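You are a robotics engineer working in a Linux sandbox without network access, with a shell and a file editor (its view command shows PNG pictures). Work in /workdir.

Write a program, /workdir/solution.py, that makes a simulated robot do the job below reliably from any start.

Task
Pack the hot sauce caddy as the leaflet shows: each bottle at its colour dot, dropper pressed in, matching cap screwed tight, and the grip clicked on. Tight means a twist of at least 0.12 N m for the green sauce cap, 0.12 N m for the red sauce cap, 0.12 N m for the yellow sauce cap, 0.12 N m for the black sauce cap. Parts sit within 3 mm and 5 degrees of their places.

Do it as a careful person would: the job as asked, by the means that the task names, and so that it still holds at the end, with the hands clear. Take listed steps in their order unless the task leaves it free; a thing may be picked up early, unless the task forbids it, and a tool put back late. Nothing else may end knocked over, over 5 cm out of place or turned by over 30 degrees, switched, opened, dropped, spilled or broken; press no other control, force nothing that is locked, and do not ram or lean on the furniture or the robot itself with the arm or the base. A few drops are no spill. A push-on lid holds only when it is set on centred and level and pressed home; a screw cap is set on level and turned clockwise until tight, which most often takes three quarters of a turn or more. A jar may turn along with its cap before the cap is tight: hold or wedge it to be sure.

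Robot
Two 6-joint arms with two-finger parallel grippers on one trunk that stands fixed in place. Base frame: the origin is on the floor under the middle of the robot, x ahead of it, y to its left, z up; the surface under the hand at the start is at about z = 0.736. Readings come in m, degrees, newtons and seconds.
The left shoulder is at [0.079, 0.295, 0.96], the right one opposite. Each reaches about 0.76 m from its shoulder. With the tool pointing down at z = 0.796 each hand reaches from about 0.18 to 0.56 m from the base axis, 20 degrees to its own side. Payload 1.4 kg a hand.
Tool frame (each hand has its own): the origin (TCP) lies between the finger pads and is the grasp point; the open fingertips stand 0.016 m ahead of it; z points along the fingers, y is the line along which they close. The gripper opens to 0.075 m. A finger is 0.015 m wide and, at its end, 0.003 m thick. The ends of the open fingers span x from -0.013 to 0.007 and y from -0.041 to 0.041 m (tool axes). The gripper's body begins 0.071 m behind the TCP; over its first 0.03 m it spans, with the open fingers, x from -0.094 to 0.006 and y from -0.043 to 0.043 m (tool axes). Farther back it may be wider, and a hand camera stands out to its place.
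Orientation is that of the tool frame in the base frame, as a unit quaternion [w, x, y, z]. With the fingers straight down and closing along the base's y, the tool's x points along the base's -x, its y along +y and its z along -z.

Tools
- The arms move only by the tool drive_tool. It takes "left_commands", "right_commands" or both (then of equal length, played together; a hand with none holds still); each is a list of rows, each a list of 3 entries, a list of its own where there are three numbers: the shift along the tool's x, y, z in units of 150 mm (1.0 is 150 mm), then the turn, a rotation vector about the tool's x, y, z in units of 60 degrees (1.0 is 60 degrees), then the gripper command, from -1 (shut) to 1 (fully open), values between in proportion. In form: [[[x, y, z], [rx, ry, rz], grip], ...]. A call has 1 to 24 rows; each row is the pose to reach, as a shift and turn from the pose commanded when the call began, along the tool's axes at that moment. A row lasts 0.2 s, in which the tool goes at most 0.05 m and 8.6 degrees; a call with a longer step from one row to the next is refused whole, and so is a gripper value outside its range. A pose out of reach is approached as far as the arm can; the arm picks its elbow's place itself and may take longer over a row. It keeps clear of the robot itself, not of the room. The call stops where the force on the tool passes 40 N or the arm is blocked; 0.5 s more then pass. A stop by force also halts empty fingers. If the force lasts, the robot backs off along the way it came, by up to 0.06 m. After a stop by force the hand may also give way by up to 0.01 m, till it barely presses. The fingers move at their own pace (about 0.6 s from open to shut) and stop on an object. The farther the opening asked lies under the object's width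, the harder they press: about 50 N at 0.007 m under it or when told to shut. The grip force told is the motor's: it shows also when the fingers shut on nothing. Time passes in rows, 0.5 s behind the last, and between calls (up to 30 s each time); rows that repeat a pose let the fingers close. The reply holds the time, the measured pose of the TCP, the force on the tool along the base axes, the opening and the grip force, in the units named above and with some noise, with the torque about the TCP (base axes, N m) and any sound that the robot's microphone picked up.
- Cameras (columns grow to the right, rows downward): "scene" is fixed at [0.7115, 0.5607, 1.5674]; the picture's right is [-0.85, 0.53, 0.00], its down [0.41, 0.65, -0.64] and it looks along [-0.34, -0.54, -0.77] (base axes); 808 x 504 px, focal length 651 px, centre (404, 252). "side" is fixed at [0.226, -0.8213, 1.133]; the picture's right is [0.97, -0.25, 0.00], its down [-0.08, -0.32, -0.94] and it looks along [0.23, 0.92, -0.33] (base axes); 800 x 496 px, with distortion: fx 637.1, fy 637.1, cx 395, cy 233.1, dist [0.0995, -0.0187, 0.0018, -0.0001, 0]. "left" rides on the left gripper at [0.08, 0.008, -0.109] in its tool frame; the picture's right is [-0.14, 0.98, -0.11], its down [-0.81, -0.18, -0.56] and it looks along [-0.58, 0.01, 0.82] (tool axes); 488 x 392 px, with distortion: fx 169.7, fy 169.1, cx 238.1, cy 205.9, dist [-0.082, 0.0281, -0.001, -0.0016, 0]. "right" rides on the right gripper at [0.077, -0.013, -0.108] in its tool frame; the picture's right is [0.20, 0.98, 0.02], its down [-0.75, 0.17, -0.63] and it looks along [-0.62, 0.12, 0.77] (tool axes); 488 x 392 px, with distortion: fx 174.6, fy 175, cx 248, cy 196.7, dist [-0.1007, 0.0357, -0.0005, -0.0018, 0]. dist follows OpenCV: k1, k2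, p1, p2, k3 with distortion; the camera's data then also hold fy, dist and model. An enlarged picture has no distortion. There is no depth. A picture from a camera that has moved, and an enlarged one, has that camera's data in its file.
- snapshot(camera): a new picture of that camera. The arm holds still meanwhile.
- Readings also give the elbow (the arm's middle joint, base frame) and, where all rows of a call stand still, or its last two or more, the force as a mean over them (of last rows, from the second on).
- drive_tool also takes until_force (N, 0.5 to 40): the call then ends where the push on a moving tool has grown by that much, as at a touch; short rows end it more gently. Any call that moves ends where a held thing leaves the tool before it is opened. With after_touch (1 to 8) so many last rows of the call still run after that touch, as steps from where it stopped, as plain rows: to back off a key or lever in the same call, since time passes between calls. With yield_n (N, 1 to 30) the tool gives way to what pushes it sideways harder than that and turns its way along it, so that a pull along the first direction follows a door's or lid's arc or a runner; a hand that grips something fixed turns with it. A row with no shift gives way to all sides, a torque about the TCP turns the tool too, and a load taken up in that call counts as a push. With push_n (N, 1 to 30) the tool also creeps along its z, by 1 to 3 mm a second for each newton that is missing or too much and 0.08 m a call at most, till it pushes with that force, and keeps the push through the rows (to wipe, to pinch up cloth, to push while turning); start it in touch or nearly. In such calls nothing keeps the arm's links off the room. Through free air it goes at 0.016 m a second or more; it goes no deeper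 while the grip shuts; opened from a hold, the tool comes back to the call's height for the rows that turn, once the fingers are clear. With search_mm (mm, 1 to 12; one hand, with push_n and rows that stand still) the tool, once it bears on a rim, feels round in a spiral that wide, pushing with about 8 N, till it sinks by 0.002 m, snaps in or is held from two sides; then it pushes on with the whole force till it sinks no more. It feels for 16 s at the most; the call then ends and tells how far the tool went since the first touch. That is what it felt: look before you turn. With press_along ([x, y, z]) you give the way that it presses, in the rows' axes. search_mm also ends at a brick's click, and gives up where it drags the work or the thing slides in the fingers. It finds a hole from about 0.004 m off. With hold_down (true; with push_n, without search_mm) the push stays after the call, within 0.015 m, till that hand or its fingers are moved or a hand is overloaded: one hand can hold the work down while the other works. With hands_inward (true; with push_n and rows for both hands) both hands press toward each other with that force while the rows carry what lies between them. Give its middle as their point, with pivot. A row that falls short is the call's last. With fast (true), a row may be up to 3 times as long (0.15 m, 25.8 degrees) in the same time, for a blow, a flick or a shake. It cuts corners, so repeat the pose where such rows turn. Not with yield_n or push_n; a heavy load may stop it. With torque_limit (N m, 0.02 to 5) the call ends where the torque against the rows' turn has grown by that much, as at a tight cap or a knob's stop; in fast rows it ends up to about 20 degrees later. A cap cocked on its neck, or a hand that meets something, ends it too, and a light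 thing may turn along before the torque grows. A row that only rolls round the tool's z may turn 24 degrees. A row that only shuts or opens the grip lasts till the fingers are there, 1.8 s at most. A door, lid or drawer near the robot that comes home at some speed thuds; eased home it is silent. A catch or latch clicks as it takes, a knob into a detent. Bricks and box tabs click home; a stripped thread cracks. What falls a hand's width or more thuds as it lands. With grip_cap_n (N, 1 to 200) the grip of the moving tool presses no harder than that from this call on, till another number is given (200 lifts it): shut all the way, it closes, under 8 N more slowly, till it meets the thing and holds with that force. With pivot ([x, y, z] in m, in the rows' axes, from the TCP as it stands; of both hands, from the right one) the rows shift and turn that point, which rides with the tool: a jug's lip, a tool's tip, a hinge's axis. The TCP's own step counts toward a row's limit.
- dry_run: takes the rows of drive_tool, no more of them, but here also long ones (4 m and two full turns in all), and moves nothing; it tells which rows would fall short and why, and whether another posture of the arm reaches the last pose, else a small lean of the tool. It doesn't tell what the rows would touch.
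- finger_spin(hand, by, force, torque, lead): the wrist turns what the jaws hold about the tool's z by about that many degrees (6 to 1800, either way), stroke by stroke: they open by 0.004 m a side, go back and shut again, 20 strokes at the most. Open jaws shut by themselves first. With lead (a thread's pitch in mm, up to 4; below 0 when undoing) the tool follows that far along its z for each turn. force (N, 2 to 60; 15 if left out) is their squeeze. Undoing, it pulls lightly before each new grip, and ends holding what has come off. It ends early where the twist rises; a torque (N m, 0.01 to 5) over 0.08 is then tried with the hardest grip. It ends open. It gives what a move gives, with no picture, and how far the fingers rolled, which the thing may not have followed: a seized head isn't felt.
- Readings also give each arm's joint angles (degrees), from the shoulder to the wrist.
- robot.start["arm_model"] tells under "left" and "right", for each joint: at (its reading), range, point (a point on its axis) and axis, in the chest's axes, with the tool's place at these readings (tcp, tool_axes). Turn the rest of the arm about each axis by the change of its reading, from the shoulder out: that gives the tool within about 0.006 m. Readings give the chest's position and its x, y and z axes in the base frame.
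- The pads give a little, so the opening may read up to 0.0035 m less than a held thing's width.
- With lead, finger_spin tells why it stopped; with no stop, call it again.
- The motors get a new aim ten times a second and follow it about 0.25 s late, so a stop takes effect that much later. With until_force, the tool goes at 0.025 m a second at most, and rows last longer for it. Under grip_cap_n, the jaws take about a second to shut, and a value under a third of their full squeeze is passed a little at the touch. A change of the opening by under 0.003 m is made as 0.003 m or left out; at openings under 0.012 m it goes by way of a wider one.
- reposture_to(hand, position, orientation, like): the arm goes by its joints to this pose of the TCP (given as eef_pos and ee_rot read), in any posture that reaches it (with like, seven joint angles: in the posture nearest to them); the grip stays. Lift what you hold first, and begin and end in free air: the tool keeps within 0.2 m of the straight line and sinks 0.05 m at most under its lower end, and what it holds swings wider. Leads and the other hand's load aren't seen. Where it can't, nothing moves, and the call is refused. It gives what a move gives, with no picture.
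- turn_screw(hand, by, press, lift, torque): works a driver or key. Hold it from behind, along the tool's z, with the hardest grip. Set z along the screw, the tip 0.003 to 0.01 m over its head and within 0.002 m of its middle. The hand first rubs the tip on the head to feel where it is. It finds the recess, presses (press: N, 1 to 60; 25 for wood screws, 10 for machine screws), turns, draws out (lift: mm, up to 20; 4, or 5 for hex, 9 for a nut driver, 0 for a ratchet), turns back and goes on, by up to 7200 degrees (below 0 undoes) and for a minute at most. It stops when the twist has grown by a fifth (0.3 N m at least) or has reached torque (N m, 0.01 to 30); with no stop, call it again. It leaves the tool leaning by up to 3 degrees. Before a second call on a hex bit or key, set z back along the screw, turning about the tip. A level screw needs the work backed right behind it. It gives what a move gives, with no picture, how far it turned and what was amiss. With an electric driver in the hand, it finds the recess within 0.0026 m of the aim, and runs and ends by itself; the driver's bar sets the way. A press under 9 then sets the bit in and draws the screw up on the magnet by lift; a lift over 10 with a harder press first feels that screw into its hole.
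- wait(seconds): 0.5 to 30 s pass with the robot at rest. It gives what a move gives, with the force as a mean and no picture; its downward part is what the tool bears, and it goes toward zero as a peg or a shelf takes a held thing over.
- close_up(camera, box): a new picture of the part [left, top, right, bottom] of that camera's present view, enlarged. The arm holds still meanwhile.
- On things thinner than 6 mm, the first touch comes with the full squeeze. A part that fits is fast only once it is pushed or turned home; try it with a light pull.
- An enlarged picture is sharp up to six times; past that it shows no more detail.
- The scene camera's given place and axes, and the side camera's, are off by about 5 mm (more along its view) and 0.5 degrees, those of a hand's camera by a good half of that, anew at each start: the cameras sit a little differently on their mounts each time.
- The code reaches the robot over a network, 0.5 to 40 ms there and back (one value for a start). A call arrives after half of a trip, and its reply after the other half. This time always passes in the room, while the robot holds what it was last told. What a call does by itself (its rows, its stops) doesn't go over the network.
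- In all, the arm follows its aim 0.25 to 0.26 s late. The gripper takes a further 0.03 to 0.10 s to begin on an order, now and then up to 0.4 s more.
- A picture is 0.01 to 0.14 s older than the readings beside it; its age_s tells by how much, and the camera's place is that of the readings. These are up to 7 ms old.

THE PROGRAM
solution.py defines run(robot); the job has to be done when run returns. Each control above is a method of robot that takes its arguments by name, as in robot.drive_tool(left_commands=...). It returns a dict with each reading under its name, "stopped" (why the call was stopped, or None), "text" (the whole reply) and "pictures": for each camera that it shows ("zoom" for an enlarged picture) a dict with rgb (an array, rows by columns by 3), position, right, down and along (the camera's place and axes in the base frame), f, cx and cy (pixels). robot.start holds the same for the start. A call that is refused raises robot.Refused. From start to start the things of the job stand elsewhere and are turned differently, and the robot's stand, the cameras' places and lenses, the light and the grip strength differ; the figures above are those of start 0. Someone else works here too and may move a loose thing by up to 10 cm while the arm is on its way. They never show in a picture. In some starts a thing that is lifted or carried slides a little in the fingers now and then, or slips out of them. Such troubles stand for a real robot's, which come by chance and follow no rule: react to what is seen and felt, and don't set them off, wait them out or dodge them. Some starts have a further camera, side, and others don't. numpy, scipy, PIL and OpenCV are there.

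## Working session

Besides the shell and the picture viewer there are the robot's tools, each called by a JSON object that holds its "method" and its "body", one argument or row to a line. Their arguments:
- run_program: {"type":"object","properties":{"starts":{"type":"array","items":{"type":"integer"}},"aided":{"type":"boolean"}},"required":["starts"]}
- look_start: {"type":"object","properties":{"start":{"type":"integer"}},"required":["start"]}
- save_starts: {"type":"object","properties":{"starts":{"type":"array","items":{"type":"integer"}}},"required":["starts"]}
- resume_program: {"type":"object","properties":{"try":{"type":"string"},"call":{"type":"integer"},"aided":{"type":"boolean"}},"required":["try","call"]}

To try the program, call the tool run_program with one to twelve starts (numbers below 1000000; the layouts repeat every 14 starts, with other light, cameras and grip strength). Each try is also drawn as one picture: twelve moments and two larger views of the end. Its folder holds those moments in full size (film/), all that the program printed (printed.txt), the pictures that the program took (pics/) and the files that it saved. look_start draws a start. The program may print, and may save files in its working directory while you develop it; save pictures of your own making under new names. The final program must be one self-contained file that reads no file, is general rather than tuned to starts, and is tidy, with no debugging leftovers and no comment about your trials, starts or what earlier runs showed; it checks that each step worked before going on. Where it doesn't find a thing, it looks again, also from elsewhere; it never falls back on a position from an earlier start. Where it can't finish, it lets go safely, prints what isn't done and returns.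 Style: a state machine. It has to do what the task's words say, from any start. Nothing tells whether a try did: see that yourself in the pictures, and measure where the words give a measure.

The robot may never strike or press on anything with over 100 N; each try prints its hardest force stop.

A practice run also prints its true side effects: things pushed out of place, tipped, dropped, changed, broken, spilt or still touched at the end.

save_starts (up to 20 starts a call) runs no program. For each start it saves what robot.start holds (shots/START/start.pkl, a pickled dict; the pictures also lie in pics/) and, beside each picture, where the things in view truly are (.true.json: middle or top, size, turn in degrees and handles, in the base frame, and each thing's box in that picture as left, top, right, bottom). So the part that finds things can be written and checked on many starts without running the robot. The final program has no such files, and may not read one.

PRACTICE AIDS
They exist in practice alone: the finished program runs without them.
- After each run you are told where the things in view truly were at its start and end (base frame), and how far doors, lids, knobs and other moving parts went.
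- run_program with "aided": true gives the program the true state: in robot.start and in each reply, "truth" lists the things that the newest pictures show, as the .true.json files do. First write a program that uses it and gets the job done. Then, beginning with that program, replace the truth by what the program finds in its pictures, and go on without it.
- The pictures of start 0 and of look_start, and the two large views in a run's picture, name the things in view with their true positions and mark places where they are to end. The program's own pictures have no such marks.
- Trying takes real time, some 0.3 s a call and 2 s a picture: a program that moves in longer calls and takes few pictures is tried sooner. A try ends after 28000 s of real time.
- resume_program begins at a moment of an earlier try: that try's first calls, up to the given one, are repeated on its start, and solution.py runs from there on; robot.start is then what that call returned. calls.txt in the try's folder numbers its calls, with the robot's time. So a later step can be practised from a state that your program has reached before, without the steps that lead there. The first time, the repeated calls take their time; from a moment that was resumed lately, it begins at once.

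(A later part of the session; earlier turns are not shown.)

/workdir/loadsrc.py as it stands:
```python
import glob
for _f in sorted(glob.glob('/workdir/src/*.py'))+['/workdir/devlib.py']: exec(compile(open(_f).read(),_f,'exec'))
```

```bash
cd /workdir && cat src/40_arm.py
```

```text
# ---------------------------------------------------------------- arms

WIDEST = 0.075


class Trouble(Exception):
    """A step went wrong and has to be taken up afresh."""


class Arm:
    """One arm: its kinematics, the errors of its readings, and how it is driven.

    The arm is also the frame of its tool. Its errors are six joint offsets, the measure of its sag,
    what its calibration is off by, and six small joint errors that fade as the arm moves on.
    """

    LOW = np.array([-147, -87, 17, -87.6, 3, -117.5]) * DEG
    HIGH = np.array([172, 117, 174, 87.6, 177, 117.5]) * DEG
    SPARE = np.array([1, 2, 12, 1.2, 1.5, 1.5]) * DEG
    STIFFNESS = np.array([80, 80, 80, 11, 10, 10])
    FRICTION = np.array([0.37, 1.12, 0.84, 0.62, 0.5, 0.5]) * DEG
    BACKLASH = np.array([0.17, 0.08, 0.02, 0.04, 0.05, 0.06]) * DEG
    SAG = np.array([0, 1.33, -0.12, 7.1, 16.2, 0]) * DEG
    COMPLIANCE = np.array([0, 0.06, 0.02, 0.36, 0.57, 0.7]) * DEG
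    JITTER = np.array([0.06, 0.06, 0.06, 0.1, 0.12, 0.1]) * DEG
    SCATTER = np.array([0.11, 0.16, 0.22, 0.17, 0.11, 0.11]) * DEG
    LINKS = np.array([(20, 0, 0), (0, 0, 264), (-60, 0, 245), (0, 0, 74), (0, 0, 0), (44, 0, 166.2)]) * MM
    HAND = LINKS[-1]

    def __init__(self, station, side):
        self.station, self.side, self.estimator = station, side, station.estimator
        self.sign = -1 if side == "left" else 1
        self.base = np.array([0.06, -0.3 * self.sign, 0.96])
        self.slots, self.calibration = self.estimator.add(self, 19), self.calibrated()
        self.errors = np.r_[0, 0.45 * DEG, 0.3 * DEG, 0, 0, 0, 1, np.zeros(12)]
        self.estimator.reset(self.slots, np.r_[np.array([0.5, 0.45, 0.4, 2.8, 1.8, 2.2]) * DEG, 0.07,
                                               spread(3, 3.5, 0.35, 0.3), self.JITTER])

        start = station.robot.start
        mount = inv(self.pose_in(start)) @ camera_pose(start["pictures"][side])
        self.mount = Frame(self.estimator, self, mount, spread(3.2, 4.5, 0.3, 0.3))
        self.fingers = [Body(finger_shape(u), self) for u in (-1, 1)]
        self.palm, self.stalk, self.wrist = (Body(s, self) for s in (palm_shape(), camera_shape(mount), wrist_shape()))
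        fine, coarse = (self.fingers[1].shape.cloud(spacing * MM) for spacing in (5, 13))
        self.finger_points = np.vstack([fine[fine[:, 2] > -0.02], coarse[coarse[:, 2] <= -0.02]])
        self.palm_points = np.vstack([body.shape.cloud(18 * MM) for body in (self.palm, self.stalk)])
        self.wrist_points = self.wrist.shape.cloud(24 * MM)

        self.held, self.width, self.opening, self.ajar, self.lost_aim = None, 0.0, WIDEST, 0.0, True
        self.push, self.sense, self.extra = np.zeros(6), np.zeros(6), np.zeros((2, 6))
        self.aim = self.q = self.joints_for(self.pose_in(start))
        self.read(start)

    # kinematics as the motors read them

    def chain(self, q):
        """The tool's pose, and for each joint its axis and a point on it."""
        R, p, joints = np.eye(3), self.base, []
        for angle, axis, link in zip(np.moveaxis(q - np.eye(6)[4] * np.pi / 2, -1, 0), (2, 1, 1, 1, 0, 2), self.LINKS):
            sense = 1 if axis == 1 else self.sign
            R = R @ rot(axis, sense * angle)
            joints.append((sense * R[..., axis], p))
            p = p + R @ link
        return pose(R, p), joints

    def forward(self, q):
        return self.chain(q)[0]

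    def screws(self, q, at=0):
        """How each joint moves (three rows) and turns (three rows) the tool, told at a point of the room."""
        return np.stack([np.concatenate([np.cross(axis, at - p), axis], -1) for axis, p in self.chain(q)[1]], -1)

    def joints_for(self, T):
        wrist = T[..., :3, 3] - T[..., :3, :3] @ self.HAND - self.base
        turn = heading(wrist)
        M = rot(2, -turn) @ T[..., :3, :3]
        pitch = np.arctan2(M[..., 0, 2], M[..., 2, 2]) % (2 * np.pi)
        out, up = norm(wrist[..., :2]) - 0.02 - 0.074 * np.sin(pitch), wrist[..., 2] - 0.074 * np.cos(pitch)
        upper, fore = 0.264, np.hypot(0.06, 0.245)
        bend = np.arccos(np.clip((out ** 2 + up ** 2 - upper ** 2 - fore ** 2) / (2 * upper * fore), -1, 1))
        shoulder = np.arctan2(out, up) - np.arctan2(fore * np.sin(bend), upper + fore * np.cos(bend))
        elbow = bend + np.arctan2(0.06, 0.245)
        yaw, roll = -np.arcsin(np.clip(M[..., 1, 2], -1, 1)), np.arctan2(M[..., 1, 0], M[..., 1, 1])
        return np.stack([self.sign * turn, shoulder, elbow, pitch - shoulder - elbow,
                         self.sign * yaw + np.pi / 2, self.sign * roll], -1)

    def spine(self, q):
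        """Points along the arm, from the shoulder to the fingers."""
        upper = rot(2, self.sign * q[..., 0]) @ rot(1, q[..., 1]) @ [0, 0, 0.27]
        hand = np.moveaxis(apply(self.forward(q), [-self.HAND * [1, 1, 1.5], -0.3 * self.HAND]), -2, 0)
        joints = [self.base + 0 * upper, self.base + upper, *hand]
        return np.concatenate([np.linspace(a, b, 5, axis=-2)[..., 1:, :] for a, b in zip(joints, joints[1:])], -2)

    def jacobian(self, q):
        return self.screws(q, self.forward(q)[:3, 3])

    def levers(self, q, middle=(-0.04, 0, -0.14)):
        """The lever about each joint of the hand's weight, or of another that rides on the tool."""
        T, joints = self.chain(q)
        x, y = np.moveaxis(T[..., :2, :] @ [*middle, 1], -1, 0)
        return np.stack([axis[..., 1] * (x - p[..., 0]) - axis[..., 0] * (y - p[..., 1]) for axis, p in joints], -1)

    def burden(self, q):
        """The torque of the held part about each joint."""
        if not self.held:
            return 0
        middle = apply(self.held.frame.T, [self.held.shape.centre * self.held.scale])[0]
        return self.held.kind.weight * self.held.scale ** 3 * self.levers(q, middle)

    def slack(self, q):
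        """How far the joints are from their nearest limit."""
        return (np.minimum(q - self.LOW, self.HIGH - q) - self.SPARE).min(-1)

    @staticmethod
    def sweep(a, b):
        """About how far the hand's farthest point travels between two sets of joints."""
        step = b - a
        return np.hypot(norm(step * [0.45, 0.3, 0.25, 0.05, 0.2, 0.12]), 0.2 * step[..., 1:4].sum(-1))

    # the true pose

    def calibrated(self):
        """The twist by which the robot's own calibration makes up for each error where the hand mostly works."""
        middle, rest = np.array([0.43, -0.29 * self.sign, 0.88]), np.eye(6)
        points = middle + corners((-0.08, 0.08), (-0.08, 0.08), (-0.04, 0.04))
        moves = np.vstack([np.hstack([np.eye(3), -cross_matrix(p)]) for p in points])
        misses = np.vstack([self.jacobian(q)[:3] @ np.column_stack([np.eye(6), self.SAG * self.levers(q)])
                            for q in self.joints_for(pose(DOWN, points))])
        rest[:3, 3:] = cross_matrix(middle)
        return np.hstack([-np.linalg.pinv(moves) @ misses, rest, np.zeros((6, 6))])

    def offsets(self, q, errors):
        """True joint angles less their readings. The calibration turns no joint by more than 0.15 rad."""
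        turns = np.linalg.solve(self.screws(q) + 1e-9 * np.eye(6), (errors @ self.calibration.T)[..., None])[..., 0]
        turns /= np.maximum(np.abs(turns).max(-1, keepdims=True) / 0.15, 1)
        sag = self.SAG * self.levers(q) + self.COMPLIANCE * self.burden(q)
        return turns + errors[..., :6] + errors[..., 6:7] * sag + errors[..., 13:]

    def world(self):
        errors = self.errors + self.estimator.x[self.slots]
        if not np.array_equal(errors, self._errors):
            *others, q = self.q + self.offsets(self.q, errors + 1e-7 * np.eye(20, 19)) - self.BACKLASH * self.sense
            self._errors, self._world, self._twist = errors, self.forward(q), self.screws(q) @ (others - q).T / 1e-7
        return self._world

    def twist(self):
        self.world()
        return np.pad(self._twist, ((0, 0), (self.slots.start, len(self.estimator.x) - self.slots.stop)))

    def absorb(self):
        self.errors = self.errors + self.estimator.x[self.slots]

    def rough_solve(self, T, rounds=2):
        """The joint readings that put the tool truly at each pose, but for the backlash."""
        q = true = self.joints_for(T)
        for _ in range(rounds):
            q = true - self.offsets(q, self.errors)
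        return q

    def solve(self, T):
        q = self.rough_solve(T, 7)
        step = q + self.BACKLASH * self.sense - self.q
        return q + self.BACKLASH * np.where(np.abs(step) > 0.02 * DEG, np.sign(step), self.sense)

    def nearest(self, T):
        """The joints within their limits that bring the fingers nearest to where a tool pose has them."""
        q, limits, points = self.rough_solve(T), (self.LOW + DEG, self.HIGH - DEG), PAD + 0.04 * circle(4)
        if np.array_equal(q, np.clip(q, *limits)):
            return q
        return least_squares(lambda q: apply(self.predict(q) - T, points).ravel(), np.clip(q, *limits),
                             bounds=limits, method="dogbox", max_nfev=5).x

    def predict(self, q):
        """About where the tool truly is at joint readings."""
        return self.forward(q + self.offsets(q, self.errors))

    def hides(self, points, eye, grow):
        """Whether the upper arm or the forearm lies between each point and the eye."""
        links = self._links - eye
        along = unit(points - eye) @ links.T
        aside = np.sum(links ** 2, 1) - along ** 2
        return ((aside < (0.042 + grow) ** 2) & (along > 0) & (along < norm(points - eye)[:, None])).any(1)

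    def exerting(self, q, force, at):
        """The lead of the joints' aim that exerts a force at a point."""
        return self.jacobian(q).T @ np.r_[force, np.cross(at - self.predict(q)[:3, 3], force)] / self.STIFFNESS

    def unrolled(self, q):
        """The wrist's frame in the tool's axes."""
        return pose(rot(2, -self.sign * q[..., 5]), -self.HAND * [1, 0, 0])

    def hand_at(self, q, opening):
        """The bodies of the hand as they would stand at joint readings."""
        table = self.station.table
        tool = inv(table.world()) @ self.predict(q)
        offsets = [pose(p=(0, -opening / 2, 0)), pose(p=(0, opening / 2, 0)), np.eye(4), np.eye(4), self.unrolled(q)]
        return [Body(body.shape, table, tool @ offset)
                for body, offset in zip([*self.fingers, self.palm, self.stalk, self.wrist], offsets)]

    def hand_cloud(self, q, opening):
        """Points on the hand at joint readings."""
        finger, tool = self.finger_points + [0, opening / 2, 0], self.predict(q)
        return np.concatenate([apply(tool, np.vstack([finger, finger * [1, -1, 1], self.palm_points])),
                               apply(tool @ self.unrolled(q), self.wrist_points)], -2)

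    def cloud(self, q):
        """Points on the hand as it is now, and on what it holds, at joint readings."""
        if not self.held:
            return self.hand_cloud(q, max(self.opening, self.gap))
        load = apply(self.predict(q) @ inv(self.world()) @ self.held.sized, self.held.kind.cloud)
        return np.concatenate([self.hand_cloud(q, self.gap), load], -2)

    # readings and commands

    def pose_in(self, reply):
        R = Rotation.from_quat(np.roll(reply[self.side + "_ee_rot"], -1)).as_matrix()
        return pose(R, reply[self.side + "_eef_pos"])

    def read(self, reply):
        q, T = np.delete(reply[self.side + "_joint angles"], 2) * DEG, self.pose_in(reply)
        F = shifted(self.forward(q), reply["chest position"] - self.base * UP)
        weights = np.repeat([1 / 1.4e-4, 1 / 0.002], 3)
        J = self.jacobian(q)
        miss = np.r_[T[:3, 3] - F[:3, 3], to_rotvec(T[:3, :3] @ F[:3, :3].T)]
        q += np.linalg.solve(J.T * weights ** 2 @ J + np.eye(6) / (0.1 * DEG) ** 2, J.T @ (weights ** 2 * miss))
        keep = np.exp(-np.abs(q - self.q).sum() / (60 * DEG))
        self.errors[13:] *= keep
        self.estimator.fade(slice(self.slots.start + 13, self.slots.stop), keep, self.JITTER)
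        self.sense = np.clip(self.sense + (q - self.q) / self.BACKLASH, -1, 1)
        self.q, self._errors, self._links = q, None, self.spine(q)[:8]
        self.gap = reply[self.side + "_finger_gap"]
        if reply.get("stopped") or f"{self.side} hand out of reach" in reply.get("text", ""):
            self.aim, self.lost_aim = q, True
        self.torque = np.array(reply[self.side + "_ft_torque"])
        self.force = np.array(reply.get(self.side + "_mean force") or reply[self.side + "_force"])
        self.wrist.offset = self.unrolled(q)
        for u, finger in zip((-1, 1), self.fingers):
            finger.offset = pose(p=(0, u * (self.gap + MM) / 2, 0))

    def commands(self, aims):
        """Joint aims as the argument that the robot takes."""
        grip = float(np.clip(2 * self.opening / WIDEST - 1, -1, 1))
        return {self.side + "_commands": [[(T[:3, 3] / 0.15).tolist(), (to_rotvec(T[:3, :3]) / (60 * DEG)).tolist(), grip]
                                          for T in inv(self.forward(self.aim)) @ self.forward(np.array(aims))]}

    def send(self, aims, **options):
        """Plays rows of joint aims."""
        aims, rows = np.clip(aims, self.LOW, self.HIGH), []
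        for a, b in zip([self.aim, *aims], aims):
            step = inv(self.forward(a)) @ self.forward(b)
            count = int(max(norm(step[:3, 3]) / 0.045, norm(to_rotvec(step[:3, :3])) / (7.7 * DEG))) + 1
            rows += list(np.linspace(a, b, count + 1)[1:])
        for first in range(0, len(rows), 24):
            chunk = rows[first:first + 24]
            reply = self.station.call("drive_tool", **self.commands(chunk), **options)
            if reply["stopped"] or "out of reach" in reply["text"]:
                raise Trouble(f"the {self.side} arm was stopped: {reply['stopped'] or 'out of reach'}")
            self.aim = chunk[-1]

    def regain_aim(self):
        """After a stop the commanded pose is only roughly known; an absolute move makes it exact again."""
        aim = np.clip(self.q, self.LOW + DEG, self.HIGH - DEG)
        T = self.forward(aim)
        with contextlib.suppress(self.station.robot.Refused):
            self.station.call("reposture_to", hand=self.side, position=T[:3, 3].tolist(),
                              orientation=np.roll(Rotation.from_matrix(T[:3, :3]).as_quat(), 1).tolist(),
                              like=np.insert(aim / DEG, 2, 0).tolist())
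            self.aim, self.lost_aim = aim, False
        debug("regain", self.side, "REFUSED" * self.lost_aim, (self.q - aim) / DEG)  # DEV

    def lead(self, q, sense):
        """How far the aim has to lie ahead of joints that slide in the given sense, or stand."""
        width = self.FRICTION.copy()
        width[1] *= np.clip(self.levers(q)[1] / 0.35, 0.5, 1.6)
        lead = sense * width + (self.extra[0] * (1 - sense) + self.extra[1] * (1 + sense)) / 2
        return lead - self.burden(q) / self.STIFFNESS

    def follow(self, path, push=np.zeros(6), shy=0.0, rest=2, free=False):
        """Takes the joints along a path, leading each by its friction; push is a further lead that presses.

        After a move through free air, the leads are corrected by where the joints have stopped.
        """
        aims, start, anchor, sense = [], self.q, self.q, np.zeros(6)
        for q, ahead in zip(path, [*path[1:], path[-1]]):
            moving = np.abs(ahead - anchor) > 0.02 * DEG
            sense, anchor = np.where(moving, np.sign(ahead - anchor), sense), np.where(moving, ahead, anchor)
            aims.append(q + self.lead(q, sense) - shy * sense * self.SCATTER)
        pushes = np.linspace(self.push, push, len(aims) + 1)[1:] if np.ndim(push) == 1 else np.array(push)
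        self.push = pushes[-1]
        self.send([*(aims + pushes), *[aims[-1] + self.push] * rest])
        debug_move(self, start, path, sense, shy, free)  # DEV
        if free:
            miss = np.clip(self.aim - self.q - self.lead(self.q, sense), -3 * self.SCATTER, 3 * self.SCATTER)
            stuck = np.abs(self.q - start) < 0.03 * DEG
            miss[stuck] = (sense * np.maximum(sense * miss, 1.2 * self.SCATTER))[stuck]
            self.extra = np.clip(self.extra + 0.4 * miss * [sense < 0, sense > 0], -0.9 * DEG, 0.9 * DEG)

    def settle(self, T, tolerance, points=0.02 * circle(4), lenient=UP * 0.5, patience=5):
        """Moves as few joints as will do until points that ride on the tool are where pose T puts them.

        The longer the vector lenient, the less a miss along it counts. After some tries the tolerance grows.
        """
        weights = np.eye(3) - np.outer(lenient, lenient)
        for attempt in itertools.count():
            here = apply(self.world(), points)
            miss = (apply(T, points) - here) @ weights
            worst, allowed = norm(miss).max(), tolerance * 1.3 ** max(attempt - patience, 0)
            trail = [*trail, worst / MM] if attempt else [worst / MM]  # DEV
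            debug("  settle", np.array(trail)) if attempt and (worst < allowed or allowed > 3.5 * MM) else 0  # DEV
            if worst < allowed:
                return
            if allowed > 3.5 * MM:
                raise Trouble(f"something holds the {self.side} hand back")
            if attempt == 4 and worst > 2 * MM:
                self.regain_aim()
            if worst > 3 * MM:
                self.follow(np.linspace(self.q, self.solve(T), 4)[1:], rest=1, free=True)
                continue
            J = self.jacobian(self.q).T[:, None]
            A = ((J[..., :3] + np.cross(J[..., 3:], here - self.world()[:3, 3])) @ weights).reshape(6, -1).T
            options = [(np.inf, (0,) * 6)]
            for used in list(itertools.product((0, 1), repeat=6))[1:]:
                B = A * used
                step = np.linalg.solve(B.T @ B + 0.03 ** 2 * np.eye(6), B.T @ miss.ravel())
                if self.slack(self.q + step) > min(self.slack(self.q), -0.3 * DEG) - 1e-6:
                    left = np.sum((B @ step - miss.ravel()) ** 2) + 0.1 * np.sum((B * self.SCATTER) ** 2)
                    options.append((left, tuple(step)))
            step = np.array(min(options)[1])
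            step += self.BACKLASH * (np.sign(step) - self.sense) * (step != 0)
            self.follow([self.q + step], shy=0.4, rest=1, free=True)
```

```bash
cd /workdir && cat tmp/sv.py tmp/rp.py ed.py L; ls runs/046_start43/ck | tr '\n' ' '; grep -n "TROUBLE\|SURVEY" runs/046_start43/log.txt | cut -c1-150 | head -50
```

```text
# offline replay of a survey of a run: job=survey_at(run,call)
import sys; A=sys.argv[1:]; sys.argv=sys.argv[:1]; _m=__name__; __name__='x'; exec(open('/workdir/tmp/rp.py').read()); import json,io
def stub(job,run,lo,hi):
    st=job.station; d='/workdir/runs/'+run; calls=[int(l.split()[0]) for l in open(d+'/calls.txt') if l.split()[-1]=='close_up']
    files=sorted(glob.glob(d+'/pics/*zoom*.png'),key=lambda f:int(f.split('/')[-1].split('_')[0])); P=[]
    for c,f in zip(calls,files):
        if lo<c<=hi: P.append(dict(json.load(open(f[:-4]+'.json')),rgb=cv2.imread(f)[...,::-1].copy()))
    def close_up(camera,box):
        c=st.cameras[camera]; f=c.f*c.size[0]/(box[2]-box[0]); m=((np.array(box[:2])+box[2:])/2-c.centre)/c.f; u=m
        for _ in range(9): r2=min(u@u,3); u=m/(1+c.bulge[0]*r2+c.bulge[1]*r2**2)
        cen=c.size/2-u*f; mine=[p for p in P if norm(p['position']-c.frame.world()[:3,3])<.04]
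        for p in mine:
            if abs(p['f']/f-1)<.03 and norm(cen-(p['cx'],p['cy']))<40: return {'pictures':{'zoom':p}}
        rgb=np.zeros((*c.size[::-1],3),np.uint8)
        for p in sorted(mine,key=lambda p:p['f']):
            g=f/p['f']
            if g>.6: cv2.warpAffine(p['rgb'],np.column_stack([g*np.eye(2),cen-.5-g*(np.array([p['cx'],p['cy']])-.5)]),c.size.tolist(),rgb,cv2.INTER_LINEAR,cv2.BORDER_TRANSPARENT)
        return {'pictures':{'zoom':dict(rgb=rgb,f=f,cx=cen[0],cy=cen[1])}}
    st.robot.close_up=close_up; M=[m for m in moves(run) if m['call']<=hi]
    job.worker.travel=lambda a,q:fake_read(a,[m for m in M if m['side']==a.side][-1]['q'],a.gap if a.held else .04)
    job.planner.vantage=lambda *a:None
def survey_at(run,call=0):
    cks=sorted(glob.glob('/workdir/runs/%s/ck/*'%run)); k=[int(f[-8:-4]) for f in cks].index(call)
    restore(SimpleNamespace(),cks[k+1]); truth=DEV.truth; job,state=restore(SimpleNamespace(),cks[k]); DEV.truth=truth
    stub(job,run,call,int(cks[k+1][-8:-4])); return job
if _m=='__main__':
    for run in A[1:]:
        run,_,call=run.partition(':'); job=survey_at(run,int(call or 0)); DEV.log=io.StringIO(); _survey(job); import re
        print(run,*[l[:150] for l in DEV.log.getvalue().split('\n') if re.search(A[0],l)],sep='\n  ')
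import os; os.chdir('/workdir/tmp'); exec(open('/workdir/loadsrc.py').read())
DEV.log=sys.stdout; DEV.pics=False
def moves(run):
    f=open('/workdir/runs/%s/moves.pkl'%run,'rb'); out=[]
    try:
        while 1: out.append(pickle.load(f))
    except EOFError: return out
def load(run,call):
    f=[f for f in sorted(glob.glob('/workdir/runs/%s/ck/*'%run)) if int(f[-8:-4])<=call][-1]
    job,_=restore(SimpleNamespace(),f); st=job.station; st.allows=lambda *a:True
    for m in moves(run):
        if int(f[-8:-4])<m['call']<=call: a=st.arms[m['side']=='right']; fake_read(a,m['q'],a.gap)
    return job,st
if __name__=='__main__':
    run='041_start22'; job,st=load(run,1155); fake_read(st.arms[0],st.arms[0].q,.044)
    V=[View(picture_of(run,c),st.cameras[n].frame) for c,n in zip((1156,1157,1158),('left','right','scene'))]
    b=st.bottles[0]; cap=st.caps[0]; b.frame.loosen(b.play); e=st.estimator
    print([st.doubt(cap,c)/MM for c in st.cameras.values()])
    for a in st.arms: print(a.errors[:6]/DEG,a.errors[6:9]/MM,a.errors[9:]/DEG,'\n  sd',np.sqrt(np.diag(e.P)[a.slots])/DEG)
    s0=e.state()
    for order in((0,1),(1,0)):
        for k in order:
            m,s=st.match(cap,V[k],st.blockers()); x=s[0]-s0[0]; print(k,'%.3f'%m,'chi2 %.1f'%(x@np.linalg.pinv(s0[1],1e-14)@x),x[b.frame.slots]*1e3)
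            if m>GOOD_FIT: e.restore(s); print('  doubts',np.array([st.doubt(cap,c)/MM for c in st.cameras.values()]))
        e.restore(s0)
import glob
def sub(name,a,b,count=1):
    p=glob.glob(f'/workdir/src/*{name}*.py')[0] if '.' not in name else '/workdir/'+name
    s=open(p).read(); assert a in s,(name,a[:60]); open(p,'w').write(s.replace(a,b) if count==0 else s.replace(a,b,count))
def between(name,a,b,new):
    p=glob.glob(f'/workdir/src/*{name}*.py')[0] if '.' not in name else '/workdir/'+name
    s=open(p).read(); i=s.index(a); j=s.index(b,i+1) if b else len(s); open(p,'w').write(s[:i]+new+s[j:])
#!/bin/bash
# L run from to [width] [-f]
awk -v a=$2 -v b=$3 '{n=substr($1,2)+0} n>=a&&n<=b' /workdir/runs/$1/log.txt | { [ "$5" = -f ] && grep -v "settle\|route" || grep -v "  fit\|settle\|route\|candidate"; } | sed 's/  */ /g;s/\[ /[/g' | cut -c1-${4:-150}
0000.pkl 0079.pkl 0116.pkl 0119.pkl 0169.pkl 0225.pkl 0276.pkl 0356.pkl 0408.pkl 0465.pkl 0516.pkl 0542.pkl 0596.pkl 0652.pkl 0679.pkl 0697.pkl 0710.pkl 0773.pkl 0786.pkl 0835.pkl 0848.pkl 0897.pkl 0910.pkl 0956.pkl 0969.pkl 1021.pkl 1034.pkl 1080.pkl 1093.pkl 1141.pkl 1154.pkl 1200.pkl 1213.pkl 1262.pkl 1275.pkl 1324.pkl 1:[0] STATE SURVEY t 0 cpu 1 mb 108
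367:[697] TROUBLE DROPPERS the fingers missed the dropper
373:[710] STATE SURVEY t 617 cpu 58 mb 446
395:[773] TROUBLE DROPPERS no hand can move the dropper as it seems to lie
400:[786] STATE SURVEY t 658 cpu 77 mb 446
419:[835] TROUBLE DROPPERS no hand can move the dropper as it seems to lie
424:[848] STATE SURVEY t 706 cpu 94 mb 446
445:[897] TROUBLE DROPPERS the dropper isn't in sight
450:[910] STATE SURVEY t 740 cpu 101 mb 446
467:[956] TROUBLE DROPPERS no hand can move the dropper as it seems to lie
472:[969] STATE SURVEY t 780 cpu 114 mb 446
491:[1021] TROUBLE DROPPERS the dropper isn't in sight
496:[1034] STATE SURVEY t 809 cpu 122 mb 446
512:[1080] TROUBLE DROPPERS no hand can move the dropper as it seems to lie
517:[1093] STATE SURVEY t 860 cpu 142 mb 446
536:[1141] TROUBLE DROPPERS the dropper isn't in sight
541:[1154] STATE SURVEY t 894 cpu 149 mb 446
559:[1200] TROUBLE DROPPERS no hand can move the dropper as it seems to lie
564:[1213] STATE SURVEY t 935 cpu 163 mb 446
579:[1262] TROUBLE DROPPERS no hand can move the dropper as it seems to lie
584:[1275] STATE SURVEY t 981 cpu 187 mb 446
603:[1324] TROUBLE DROPPERS the dropper has been tried too often
```

```bash
cd /workdir && cp -r src tmp/src_ctx12 && ./L 046_start43 679 850 190 -f | head -70; cat devlib.py | head -120
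```

```text
[679] fit dropper x2 2 #297 le 0.96/0.9 d1.3 #298 ri 0.96/1.0 d1.3 #299 sc 0.99/1.0 d1.3
[679] judge dropper True [-0.1 -0.2 -0.1] t[0.3 -0.6]
[679] STATE DROPPERS t 575 cpu 57 mb 446
[679] fetch dropper direct 4.2 plan 4.2 right [-5.8 -3.4 23.1] slant 45 goal [417.1 -0.9 131.0] [-0.0 0.0 1.0]
[682] fit dropper x2 2 #300 le 0.90/0.9 d0.5 #301 ri 0.94/1.0 d0.9
[686] fit dropper x2 2 #302 le 0.86/0.8 d0.3 #303 ri 0.93/1.0 d0.6
[691] regain right [-0.0 -0.0 0.0 0.0 0.1 0.0]
[697] TROUBLE DROPPERS the fingers missed the dropper
[697] STATE RECOVER t 596 cpu 58 mb 446
[699] regain left [0.1 0.1 -0.0 0.0 0.0 -0.0]
[705] regain right [-0.0 0.1 -0.1 0.1 0.0 -0.0]
[710] STATE SURVEY t 617 cpu 58 mb 446
[715] fit caddy x2 2 #304 le 0.94/0.6 d1.1 #305 ri 0.94/0.5 d1.1 #306 sc 0.93/0.6 d0.2
[718] fit grip x2 3 #307 le 0.88/0.4 d0.4 #308 ri 0.99/0.9 d0.7 #309 sc 0.99/1.0 d0.5
[720] fit green cap x2 2 #310 le 0.98/1.0 d0.2 #311 ri 0.98/1.0 d0.3
[723] fit red cap x2 1 #312 le 1.00/1.0 d0.2 #313 ri 0.92/0.5 d0.2 #314 sc 0.99/1.0 d0.1
[725] fit yellow cap x2 1 #315 le 0.97/1.0 d0.4 #316 ri 0.92/0.3 d0.4
[728] fit black cap x2 2 #317 le 0.97/1.0 d0.2 #318 ri 0.94/1.0 d0.2 #319 sc 0.92/0.5 d0.1
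[731] fit dropper x2 0 #320 le !0.27/0.8 d0.0 #321 ri !0.21/1.0 d0.0 #322 sc !0.04/1.0 d0.0
[734] fit dropper x2 0 #323 le !0.23/0.8 d0.0 #324 ri !0.21/1.0 d0.0 #325 sc !0.06/1.0 d0.0
[737] fit dropper x2 0 #326 le !0.20/0.8 d0.0 #327 ri !0.21/1.0 d0.0 #328 sc !0.05/1.0 d0.0
[765] candidate dropper 0.21 [578.7 -370.7 743.5]
[768] fit dropper x2 0 #329 le !0.73/0.8 d1.6 #330 ri !0.74/1.0 d1.7 #331 sc !0.42/1.0 d1.7
[768] candidate dropper 0.14 [358.7 206.8 743.5]
[770] fit dropper x2 0 #332 le !0.15/1.0 d0.0 #333 ri !0.08/0.7 d0.0
[770] candidate dropper 0.14 [697.2 7.3 743.5]
[773] rival 1.05 > 0.00
[773] fit dropper x2 16 #334 le 0.90/0.3 d10.1 #335 ri 0.90/0.3 d10.3 #336 sc 0.88/0.3 d10.0
[773] found dropper [699.9 13.5 741.4] yaw -6.8 tilt 36.4 | true [416.0 -51.0 880.0] yaw 58.0 tilt 0
[773] STATE CADDY t 621 cpu 65 mb 446
[773] fetch dropper direct inf plan inf
[773] TROUBLE DROPPERS no hand can move the dropper as it seems to lie
[775] regain right [-0.1 -0.0 0.0 0.0 -0.0 0.1]
[781] regain left [0.1 -0.1 0.0 -0.0 0.0 0.0]
[786] STATE SURVEY t 658 cpu 77 mb 446
[791] fit caddy x2 2 #337 le 0.92/0.6 d1.3 #338 ri 0.92/0.3 d1.3 #339 sc 0.92/0.5 d0.1
[793] fit grip x2 0 #340 ri 1.00/1.0 d0.1 #341 sc 0.99/1.0 d0.1
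[794] fit green cap x2 0 #342 le 0.97/1.0 d0.3
[796] fit red cap x2 0 #343 le 0.98/1.0 d0.3 #344 sc 0.99/1.0 d0.2
[797] fit yellow cap x2 0 #345 le 0.97/0.9 d0.2
[799] fit black cap x2 1 #346 le 0.96/1.0 d0.1 #347 sc 0.92/0.5 d0.2
[827] candidate dropper 0.17 [576.7 -371.2 743.8]
[829] fit dropper x2 0 #348 ri !0.52/1.0 d0.0 #349 sc !0.51/1.0 d0.0
[829] candidate dropper 0.17 [318.7 -188.7 741.3]
[832] fit dropper x2 0 #350 le !0.28/1.0 d0.0 #351 ri !0.07/1.0 d0.0 #352 sc !0.00/1.0 d0.0
[832] candidate dropper 0.15 [703.7 -186.7 748.8]
[835] rival 0.57 > 0.00
[835] fit dropper x2 16 #353 le 0.79/0.9 d8.7 #354 ri 0.79/1.0 d8.0 #355 sc !0.36/0.9 d8.3
[835] found dropper [708.5 -184.4 747.1] yaw 23.0 tilt 41.0 | true [577.0 -370.0 749.0] yaw -115.0 tilt 118
[835] STATE CADDY t 666 cpu 82 mb 446
[835] fetch dropper direct inf plan inf
[835] TROUBLE DROPPERS no hand can move the dropper as it seems to lie
[837] regain left [0.1 -0.0 0.0 -0.0 0.0 0.0]
[843] regain right [-0.1 -0.0 -0.0 -0.0 0.1 0.1]
[848] STATE SURVEY t 706 cpu 94 mb 446
# dev helpers executed after the sources
import sys,time,pickle,traceback
np.set_printoptions(precision=1,suppress=True,linewidth=200,floatmode='fixed')
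DEV=SimpleNamespace(log=None,n=0,calls=0,truth=[],pics=True)
def debug(*a):
    if DEV.log is None: DEV.log=open('log.txt','w')
    print('[%d]'%DEV.calls,*a,file=DEV.log,flush=True)
def debug_fit(st,body,first,traces):
    e=st.estimator; x=e.x; out=[]; sur=e.surprise if traces else 0
    for t0 in first:
        view=t0.view; DEV.n+=1; cam=([k for k,c in st.cameras.items() if c.frame is view.frame] or['?'])[0]
        rel=lambda:apply(inv(view.frame.world()),[body.centre])[0]; e.x=e.kept; a=rel(); e.x=x; d=norm(rel()-a)
        ok=[t for t in traces if t.view is view]; f=ok[0] if ok else Trace(view,body,st.blockers())
        if not ok:
            f.merit=0
            if len(f.ids): f.search(4); f.equations(1.3)
        out.append('#%d %s %s%.2f/%.1f d%.1f'%(DEV.n,cam[:2],'' if ok else '!',f.merit,t0.share,d/MM))
        if not DEV.pics: continue
        im=view.rgb.copy()
        for t,c in((t0,(255,0,255)),(f,(0,255,255))):
            for p in t.pixels: cv2.circle(im,tuple((p*16).astype(int)),8 if t is t0 else 14,c,-1,cv2.LINE_AA,4)
        lo=np.maximum(t0.pixels.min(0)-60,0).astype(int); hi=(t0.pixels.max(0)+60).astype(int); im=im[lo[1]:hi[1],lo[0]:hi[0]].copy()
        cv2.putText(im,'%d %.2f'%(DEV.n,f.merit),(3,14),0,.5,(255,255,0),1)
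        os.makedirs('fits',exist_ok=True); cv2.imwrite('fits/%04d.jpg'%DEV.n,im[...,::-1],[1,90])
    debug('  fit',body if isinstance(body,Part) else 'other','x2 %.0f'%sur,' '.join(out))
class Spy:
    def __init__(s,robot): s.r=robot; s.start=robot.start; s.Refused=robot.Refused
    def __getattr__(s,n):
        def f(**k):
            r=getattr(s.r,n)(**k); DEV.calls+=1; DEV.last=r; DEV.time=r.get('time',getattr(DEV,'time',0))
            if r.get('truth'):
                new={t['name'] for t in r['truth']}; DEV.truth=r['truth']+[t for t in DEV.truth if t['name'] not in new]
            if r.get('stopped'): debug('STOPPED',r['stopped'])
            for l in r['text'].split('\n'):
                if n not in('close_up','snapshot') and 'joints allow' not in l and not l.startswith(('time','left_e','right_e','left_f','right_f','left_g','right_g','left_j','right_j','left_m','right_m','chest','truth')): debug('TEXT',l[:300])
            return r
        return f
def true_pose(t,kind,scale):
    R=rot(2,t['yaw']*DEG)@rot(1,t['tilt']*DEG)
    return pose(R,t['centre']-R@(kind.shape.centre*scale))
def seed(st,truth,noise=3):
    scale=[t for t in truth if t['name']=='tall divider'][0]['size'][2]/.176; dr=iter(st.droppers)
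    for t in truth:
        n=t['name']; w=n.split()
        p={'sauce caddy':st.caddy,'low divider':st.low,'tall divider':st.tall,'caddy grip':st.grip}.get(n) or (next(dr) if n=='dropper insert' else st.bottles[w[0]] if w[-1]=='bottle' else st.caps[w[0]] if w[-1]=='cap' else None)
        if p: st.attach(p,st.table,spread(noise,noise if p is not st.caddy else 0,.2,noise),true_pose(t,p.kind,scale)); p.found=True
        if p is st.caddy: st.table.T[2,3]=t['foot_top_z'][0]; p.frame.T[2,3]=0
    return scale
def show(p): T=p.pose; return '%s %s yaw %.1f tilt %.1f'%(p,p.centre/MM,heading(T[:3,0])/DEG,tilt_of(T)/DEG)
def versus(st,p):
    c=[t for t in DEV.truth if t['name'].split()[-1] in (p.kind.name.split()[-1],'insert' if p.kind is DROPPER else '')]
    if not c: return show(p)
    t=min(c,key=lambda t:norm(t['centre']-p.centre)); return show(p)+' | true %s yaw %s tilt %s'%(np.array(t['centre'])/MM,t['yaw'],t['tilt'])
def offline(s):
    import dev_util
    st=Station(SimpleNamespace(start=dev_util.load(s))); DEV.truth=dev_util.truth(s); st.estimator.size=seed(st,DEV.truth); return st
def debug_move(a,start,path,sense,shy,free):
    with open('moves.pkl','ab') as f: pickle.dump(dict(call=DEV.calls,side=a.side,start=start,path=np.array(path),sense=sense,shy=shy,free=free,q=a.q,aim=a.aim,push=a.push,extra=a.extra,lead=a.lead(a.q,sense),held=str(a.held),force=a.force,torque=a.torque,who=sys._getframe(2).f_code.co_name),f)
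def offset(part):
    E=inv(part.seat)@part.pose; return '%s t%s'%(E[:3,3]/MM,E[:2,2]/DEG)+('' if part.kind.round else ' y%.1f'%((heading(E[:3,0])/DEG+90)%180-90))
def _names(robot):
    d={n:v for n,v in globals().items() if isinstance(v,(type,Kind)) and n!='SimpleNamespace'}; d.update({n+'.shape':v.shape for n,v in list(d.items()) if isinstance(v,Kind)}); d['robot']=robot; return d
def checkpoint(job,state):
    ids={id(v):n for n,v in _names(job.robot).items()}; os.makedirs('ck',exist_ok=True)
    with open('ck/%04d.pkl'%DEV.calls,'wb') as f:
        p=pickle.Pickler(f); p.persistent_id=lambda o:ids.get(id(o)); p.dump((job,state.name,DEV.calls,DEV.truth))
    _libc.malloc_trim(0); import resource
    if DEV.calls!=getattr(DEV,'ck',-1) or state.name in('DONE','GIVE_UP'): debug('STATE',state.name,'t %.0f cpu %.0f mb %d'%(getattr(DEV,'time',0),time.process_time(),resource.getrusage(0).ru_maxrss//1000))
    DEV.ck=DEV.calls
def restore(robot,file):
    names=_names(robot); u=pickle.Unpickler(open(glob.glob(file)[0],'rb')); u.persistent_load=names.get
    job,state,DEV.calls,DEV.truth=u.load(); upgrade(job); return job,State[state]
def dev_run(robot,hook=None):
    robot=Spy(robot); DEV.start=int(os.getcwd().split('start')[-1].split('_')[0])
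    if str(DEV.start) in open('/workdir/noside.txt').read().split(): robot.start.get('pictures',{}).pop('side',None)
    try:
        if robot.start.get('time',1)>0:
            job,state=restore(robot,open('/workdir/resume.txt').read().strip()); job.station.call('wait',seconds=.5)
        else: job,state=Job(robot),State.SURVEY
        if hook: hook(job)
        job.run(state)
        if os.path.exists('/workdir/tmp/after%d.py'%DEV.start): exec(open('/workdir/tmp/after%d.py'%DEV.start).read(),dict(globals(),job=job))
    except Exception: debug(traceback.format_exc()); print(traceback.format_exc()[-150:])
def resume(robot,file,make=lambda r:Station(r)):
    file=glob.glob('/workdir/runs/'+file+'.pkl')[0]; d=pickle.load(open(file,'rb')); now=robot.start
    robot.start=d.get('start') or pickle.load(open('/workdir/shots/%s/start.pkl'%file.split('start')[1].split('/')[0],'rb'))
    made=make(robot); st=getattr(made,'station',made); e=st.estimator; m=e.members; e.P=np.pad(d['P'],(0,len(e.x)-len(d['P']))); e.size=d['size']
    for f,s in zip(m[:m.index(st.table)+1],d['members']):
        if isinstance(f,Frame): f.parent=None if s['parent'] is None else m[s['parent']]; f.T=s['T']
        else: f.__dict__.update(s); f.held=None if s['held'] is None else st.parts[s['held']]
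    for a in st.arms: a.read(now)
    DEV.more=d['more']; return made
def assembled(st,x,y,yaw,capz=124):
    s=st.scale*MM; c=st.caddy.frame; z=np.zeros(6); c.place(st.table,pose(rot(2,yaw*DEG),(x,y,0)),z)
    st.low.frame.place(c,pose(rot(2,np.pi/2),(0,0,FLOOR*s)),z); st.tall.frame.place(c,pose(p=(0,0,FLOOR*s)),z)
    for col,cell,d in zip(COLOURS,CELLS,st.droppers):
        b=st.bottles[col].frame; b.place(c,pose(p=np.array([*cell,1])*(DOT_X,DOT_Y,FLOOR)*s),z); d.frame.place(b,pose(p=132.5*s*UP),z); st.caps[col].frame.place(b,pose(p=capz*s*UP),z)
def replay(s,k=0,st=None,make=lambda r:Station(r)):
    d=sorted(glob.glob('/workdir/runs/*_start%d/survey0.pkl'%s))[-1].rsplit('/',1)[0]; S=pickle.load(open(d+'/survey%d.pkl'%k,'rb')); cache={}; made=None
    if st is None: made=resume(SimpleNamespace(start=S['last']),d.split('/')[-1]+'/aside%d'%k,make); st=getattr(made,'station',made)
    else:
        for a in st.arms: a.read(S['last'])
    def close_up(camera,box):
        c=st.cameras[camera]; zoom=c.size[0]/(box[2]-box[0]); f=c.f*zoom; hi=bool(f>1.15*S['panos'][camera,False]['f'] and (camera,True) in S['panos']); p=S['panos'][camera,hi]; DEV.calls+=1
        if (camera,hi) not in cache: cache[camera,hi]=cv2.imread(d+'/pano%d_%s_%d.jpg'%(k,camera,hi))[...,::-1].copy()
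        m=((np.array(box[:2])+box[2:])/2-c.centre)/c.f; u=m
        for _ in range(9): r2=min(u@u,3); u=m/(1+c.bulge[0]*r2+c.bulge[1]*r2**2)
        cen=c.size/2-u*f; g=f/p['f']; sh=cen-.5-g*(np.array([p['cx'],p['cy']])-.5)
        if abs(g-1)<.03: g=1.; f=p['f']; sh=np.round(cen-np.array([p['cx'],p['cy']])); cen=sh+[p['cx'],p['cy']]
        return {'pictures':{'zoom':dict(rgb=cv2.warpAffine(cache[camera,hi],np.column_stack([g*np.eye(2),sh]),c.size.tolist()),f=f,cx=cen[0],cy=cen[1])}}
    for n,c in st.cameras.items(): c.panorama=lambda pts,n=n,c=c:View(dict(S['panos'][n,False],rgb=cv2.imread(d+'/pano%d_%s_0.jpg'%(k,n))[...,::-1]),c.frame)
    st.robot.close_up=close_up; DEV.truth=S['truth']; return made or st

import ctypes,fcntl
_libc=ctypes.CDLL('libc.so.6')
_survey=Job.survey
def _locked(job):
    f=None
    while not f and any(not p.found and p.kind.grasps for p in job.station.parts):
        for k in range(3):
```

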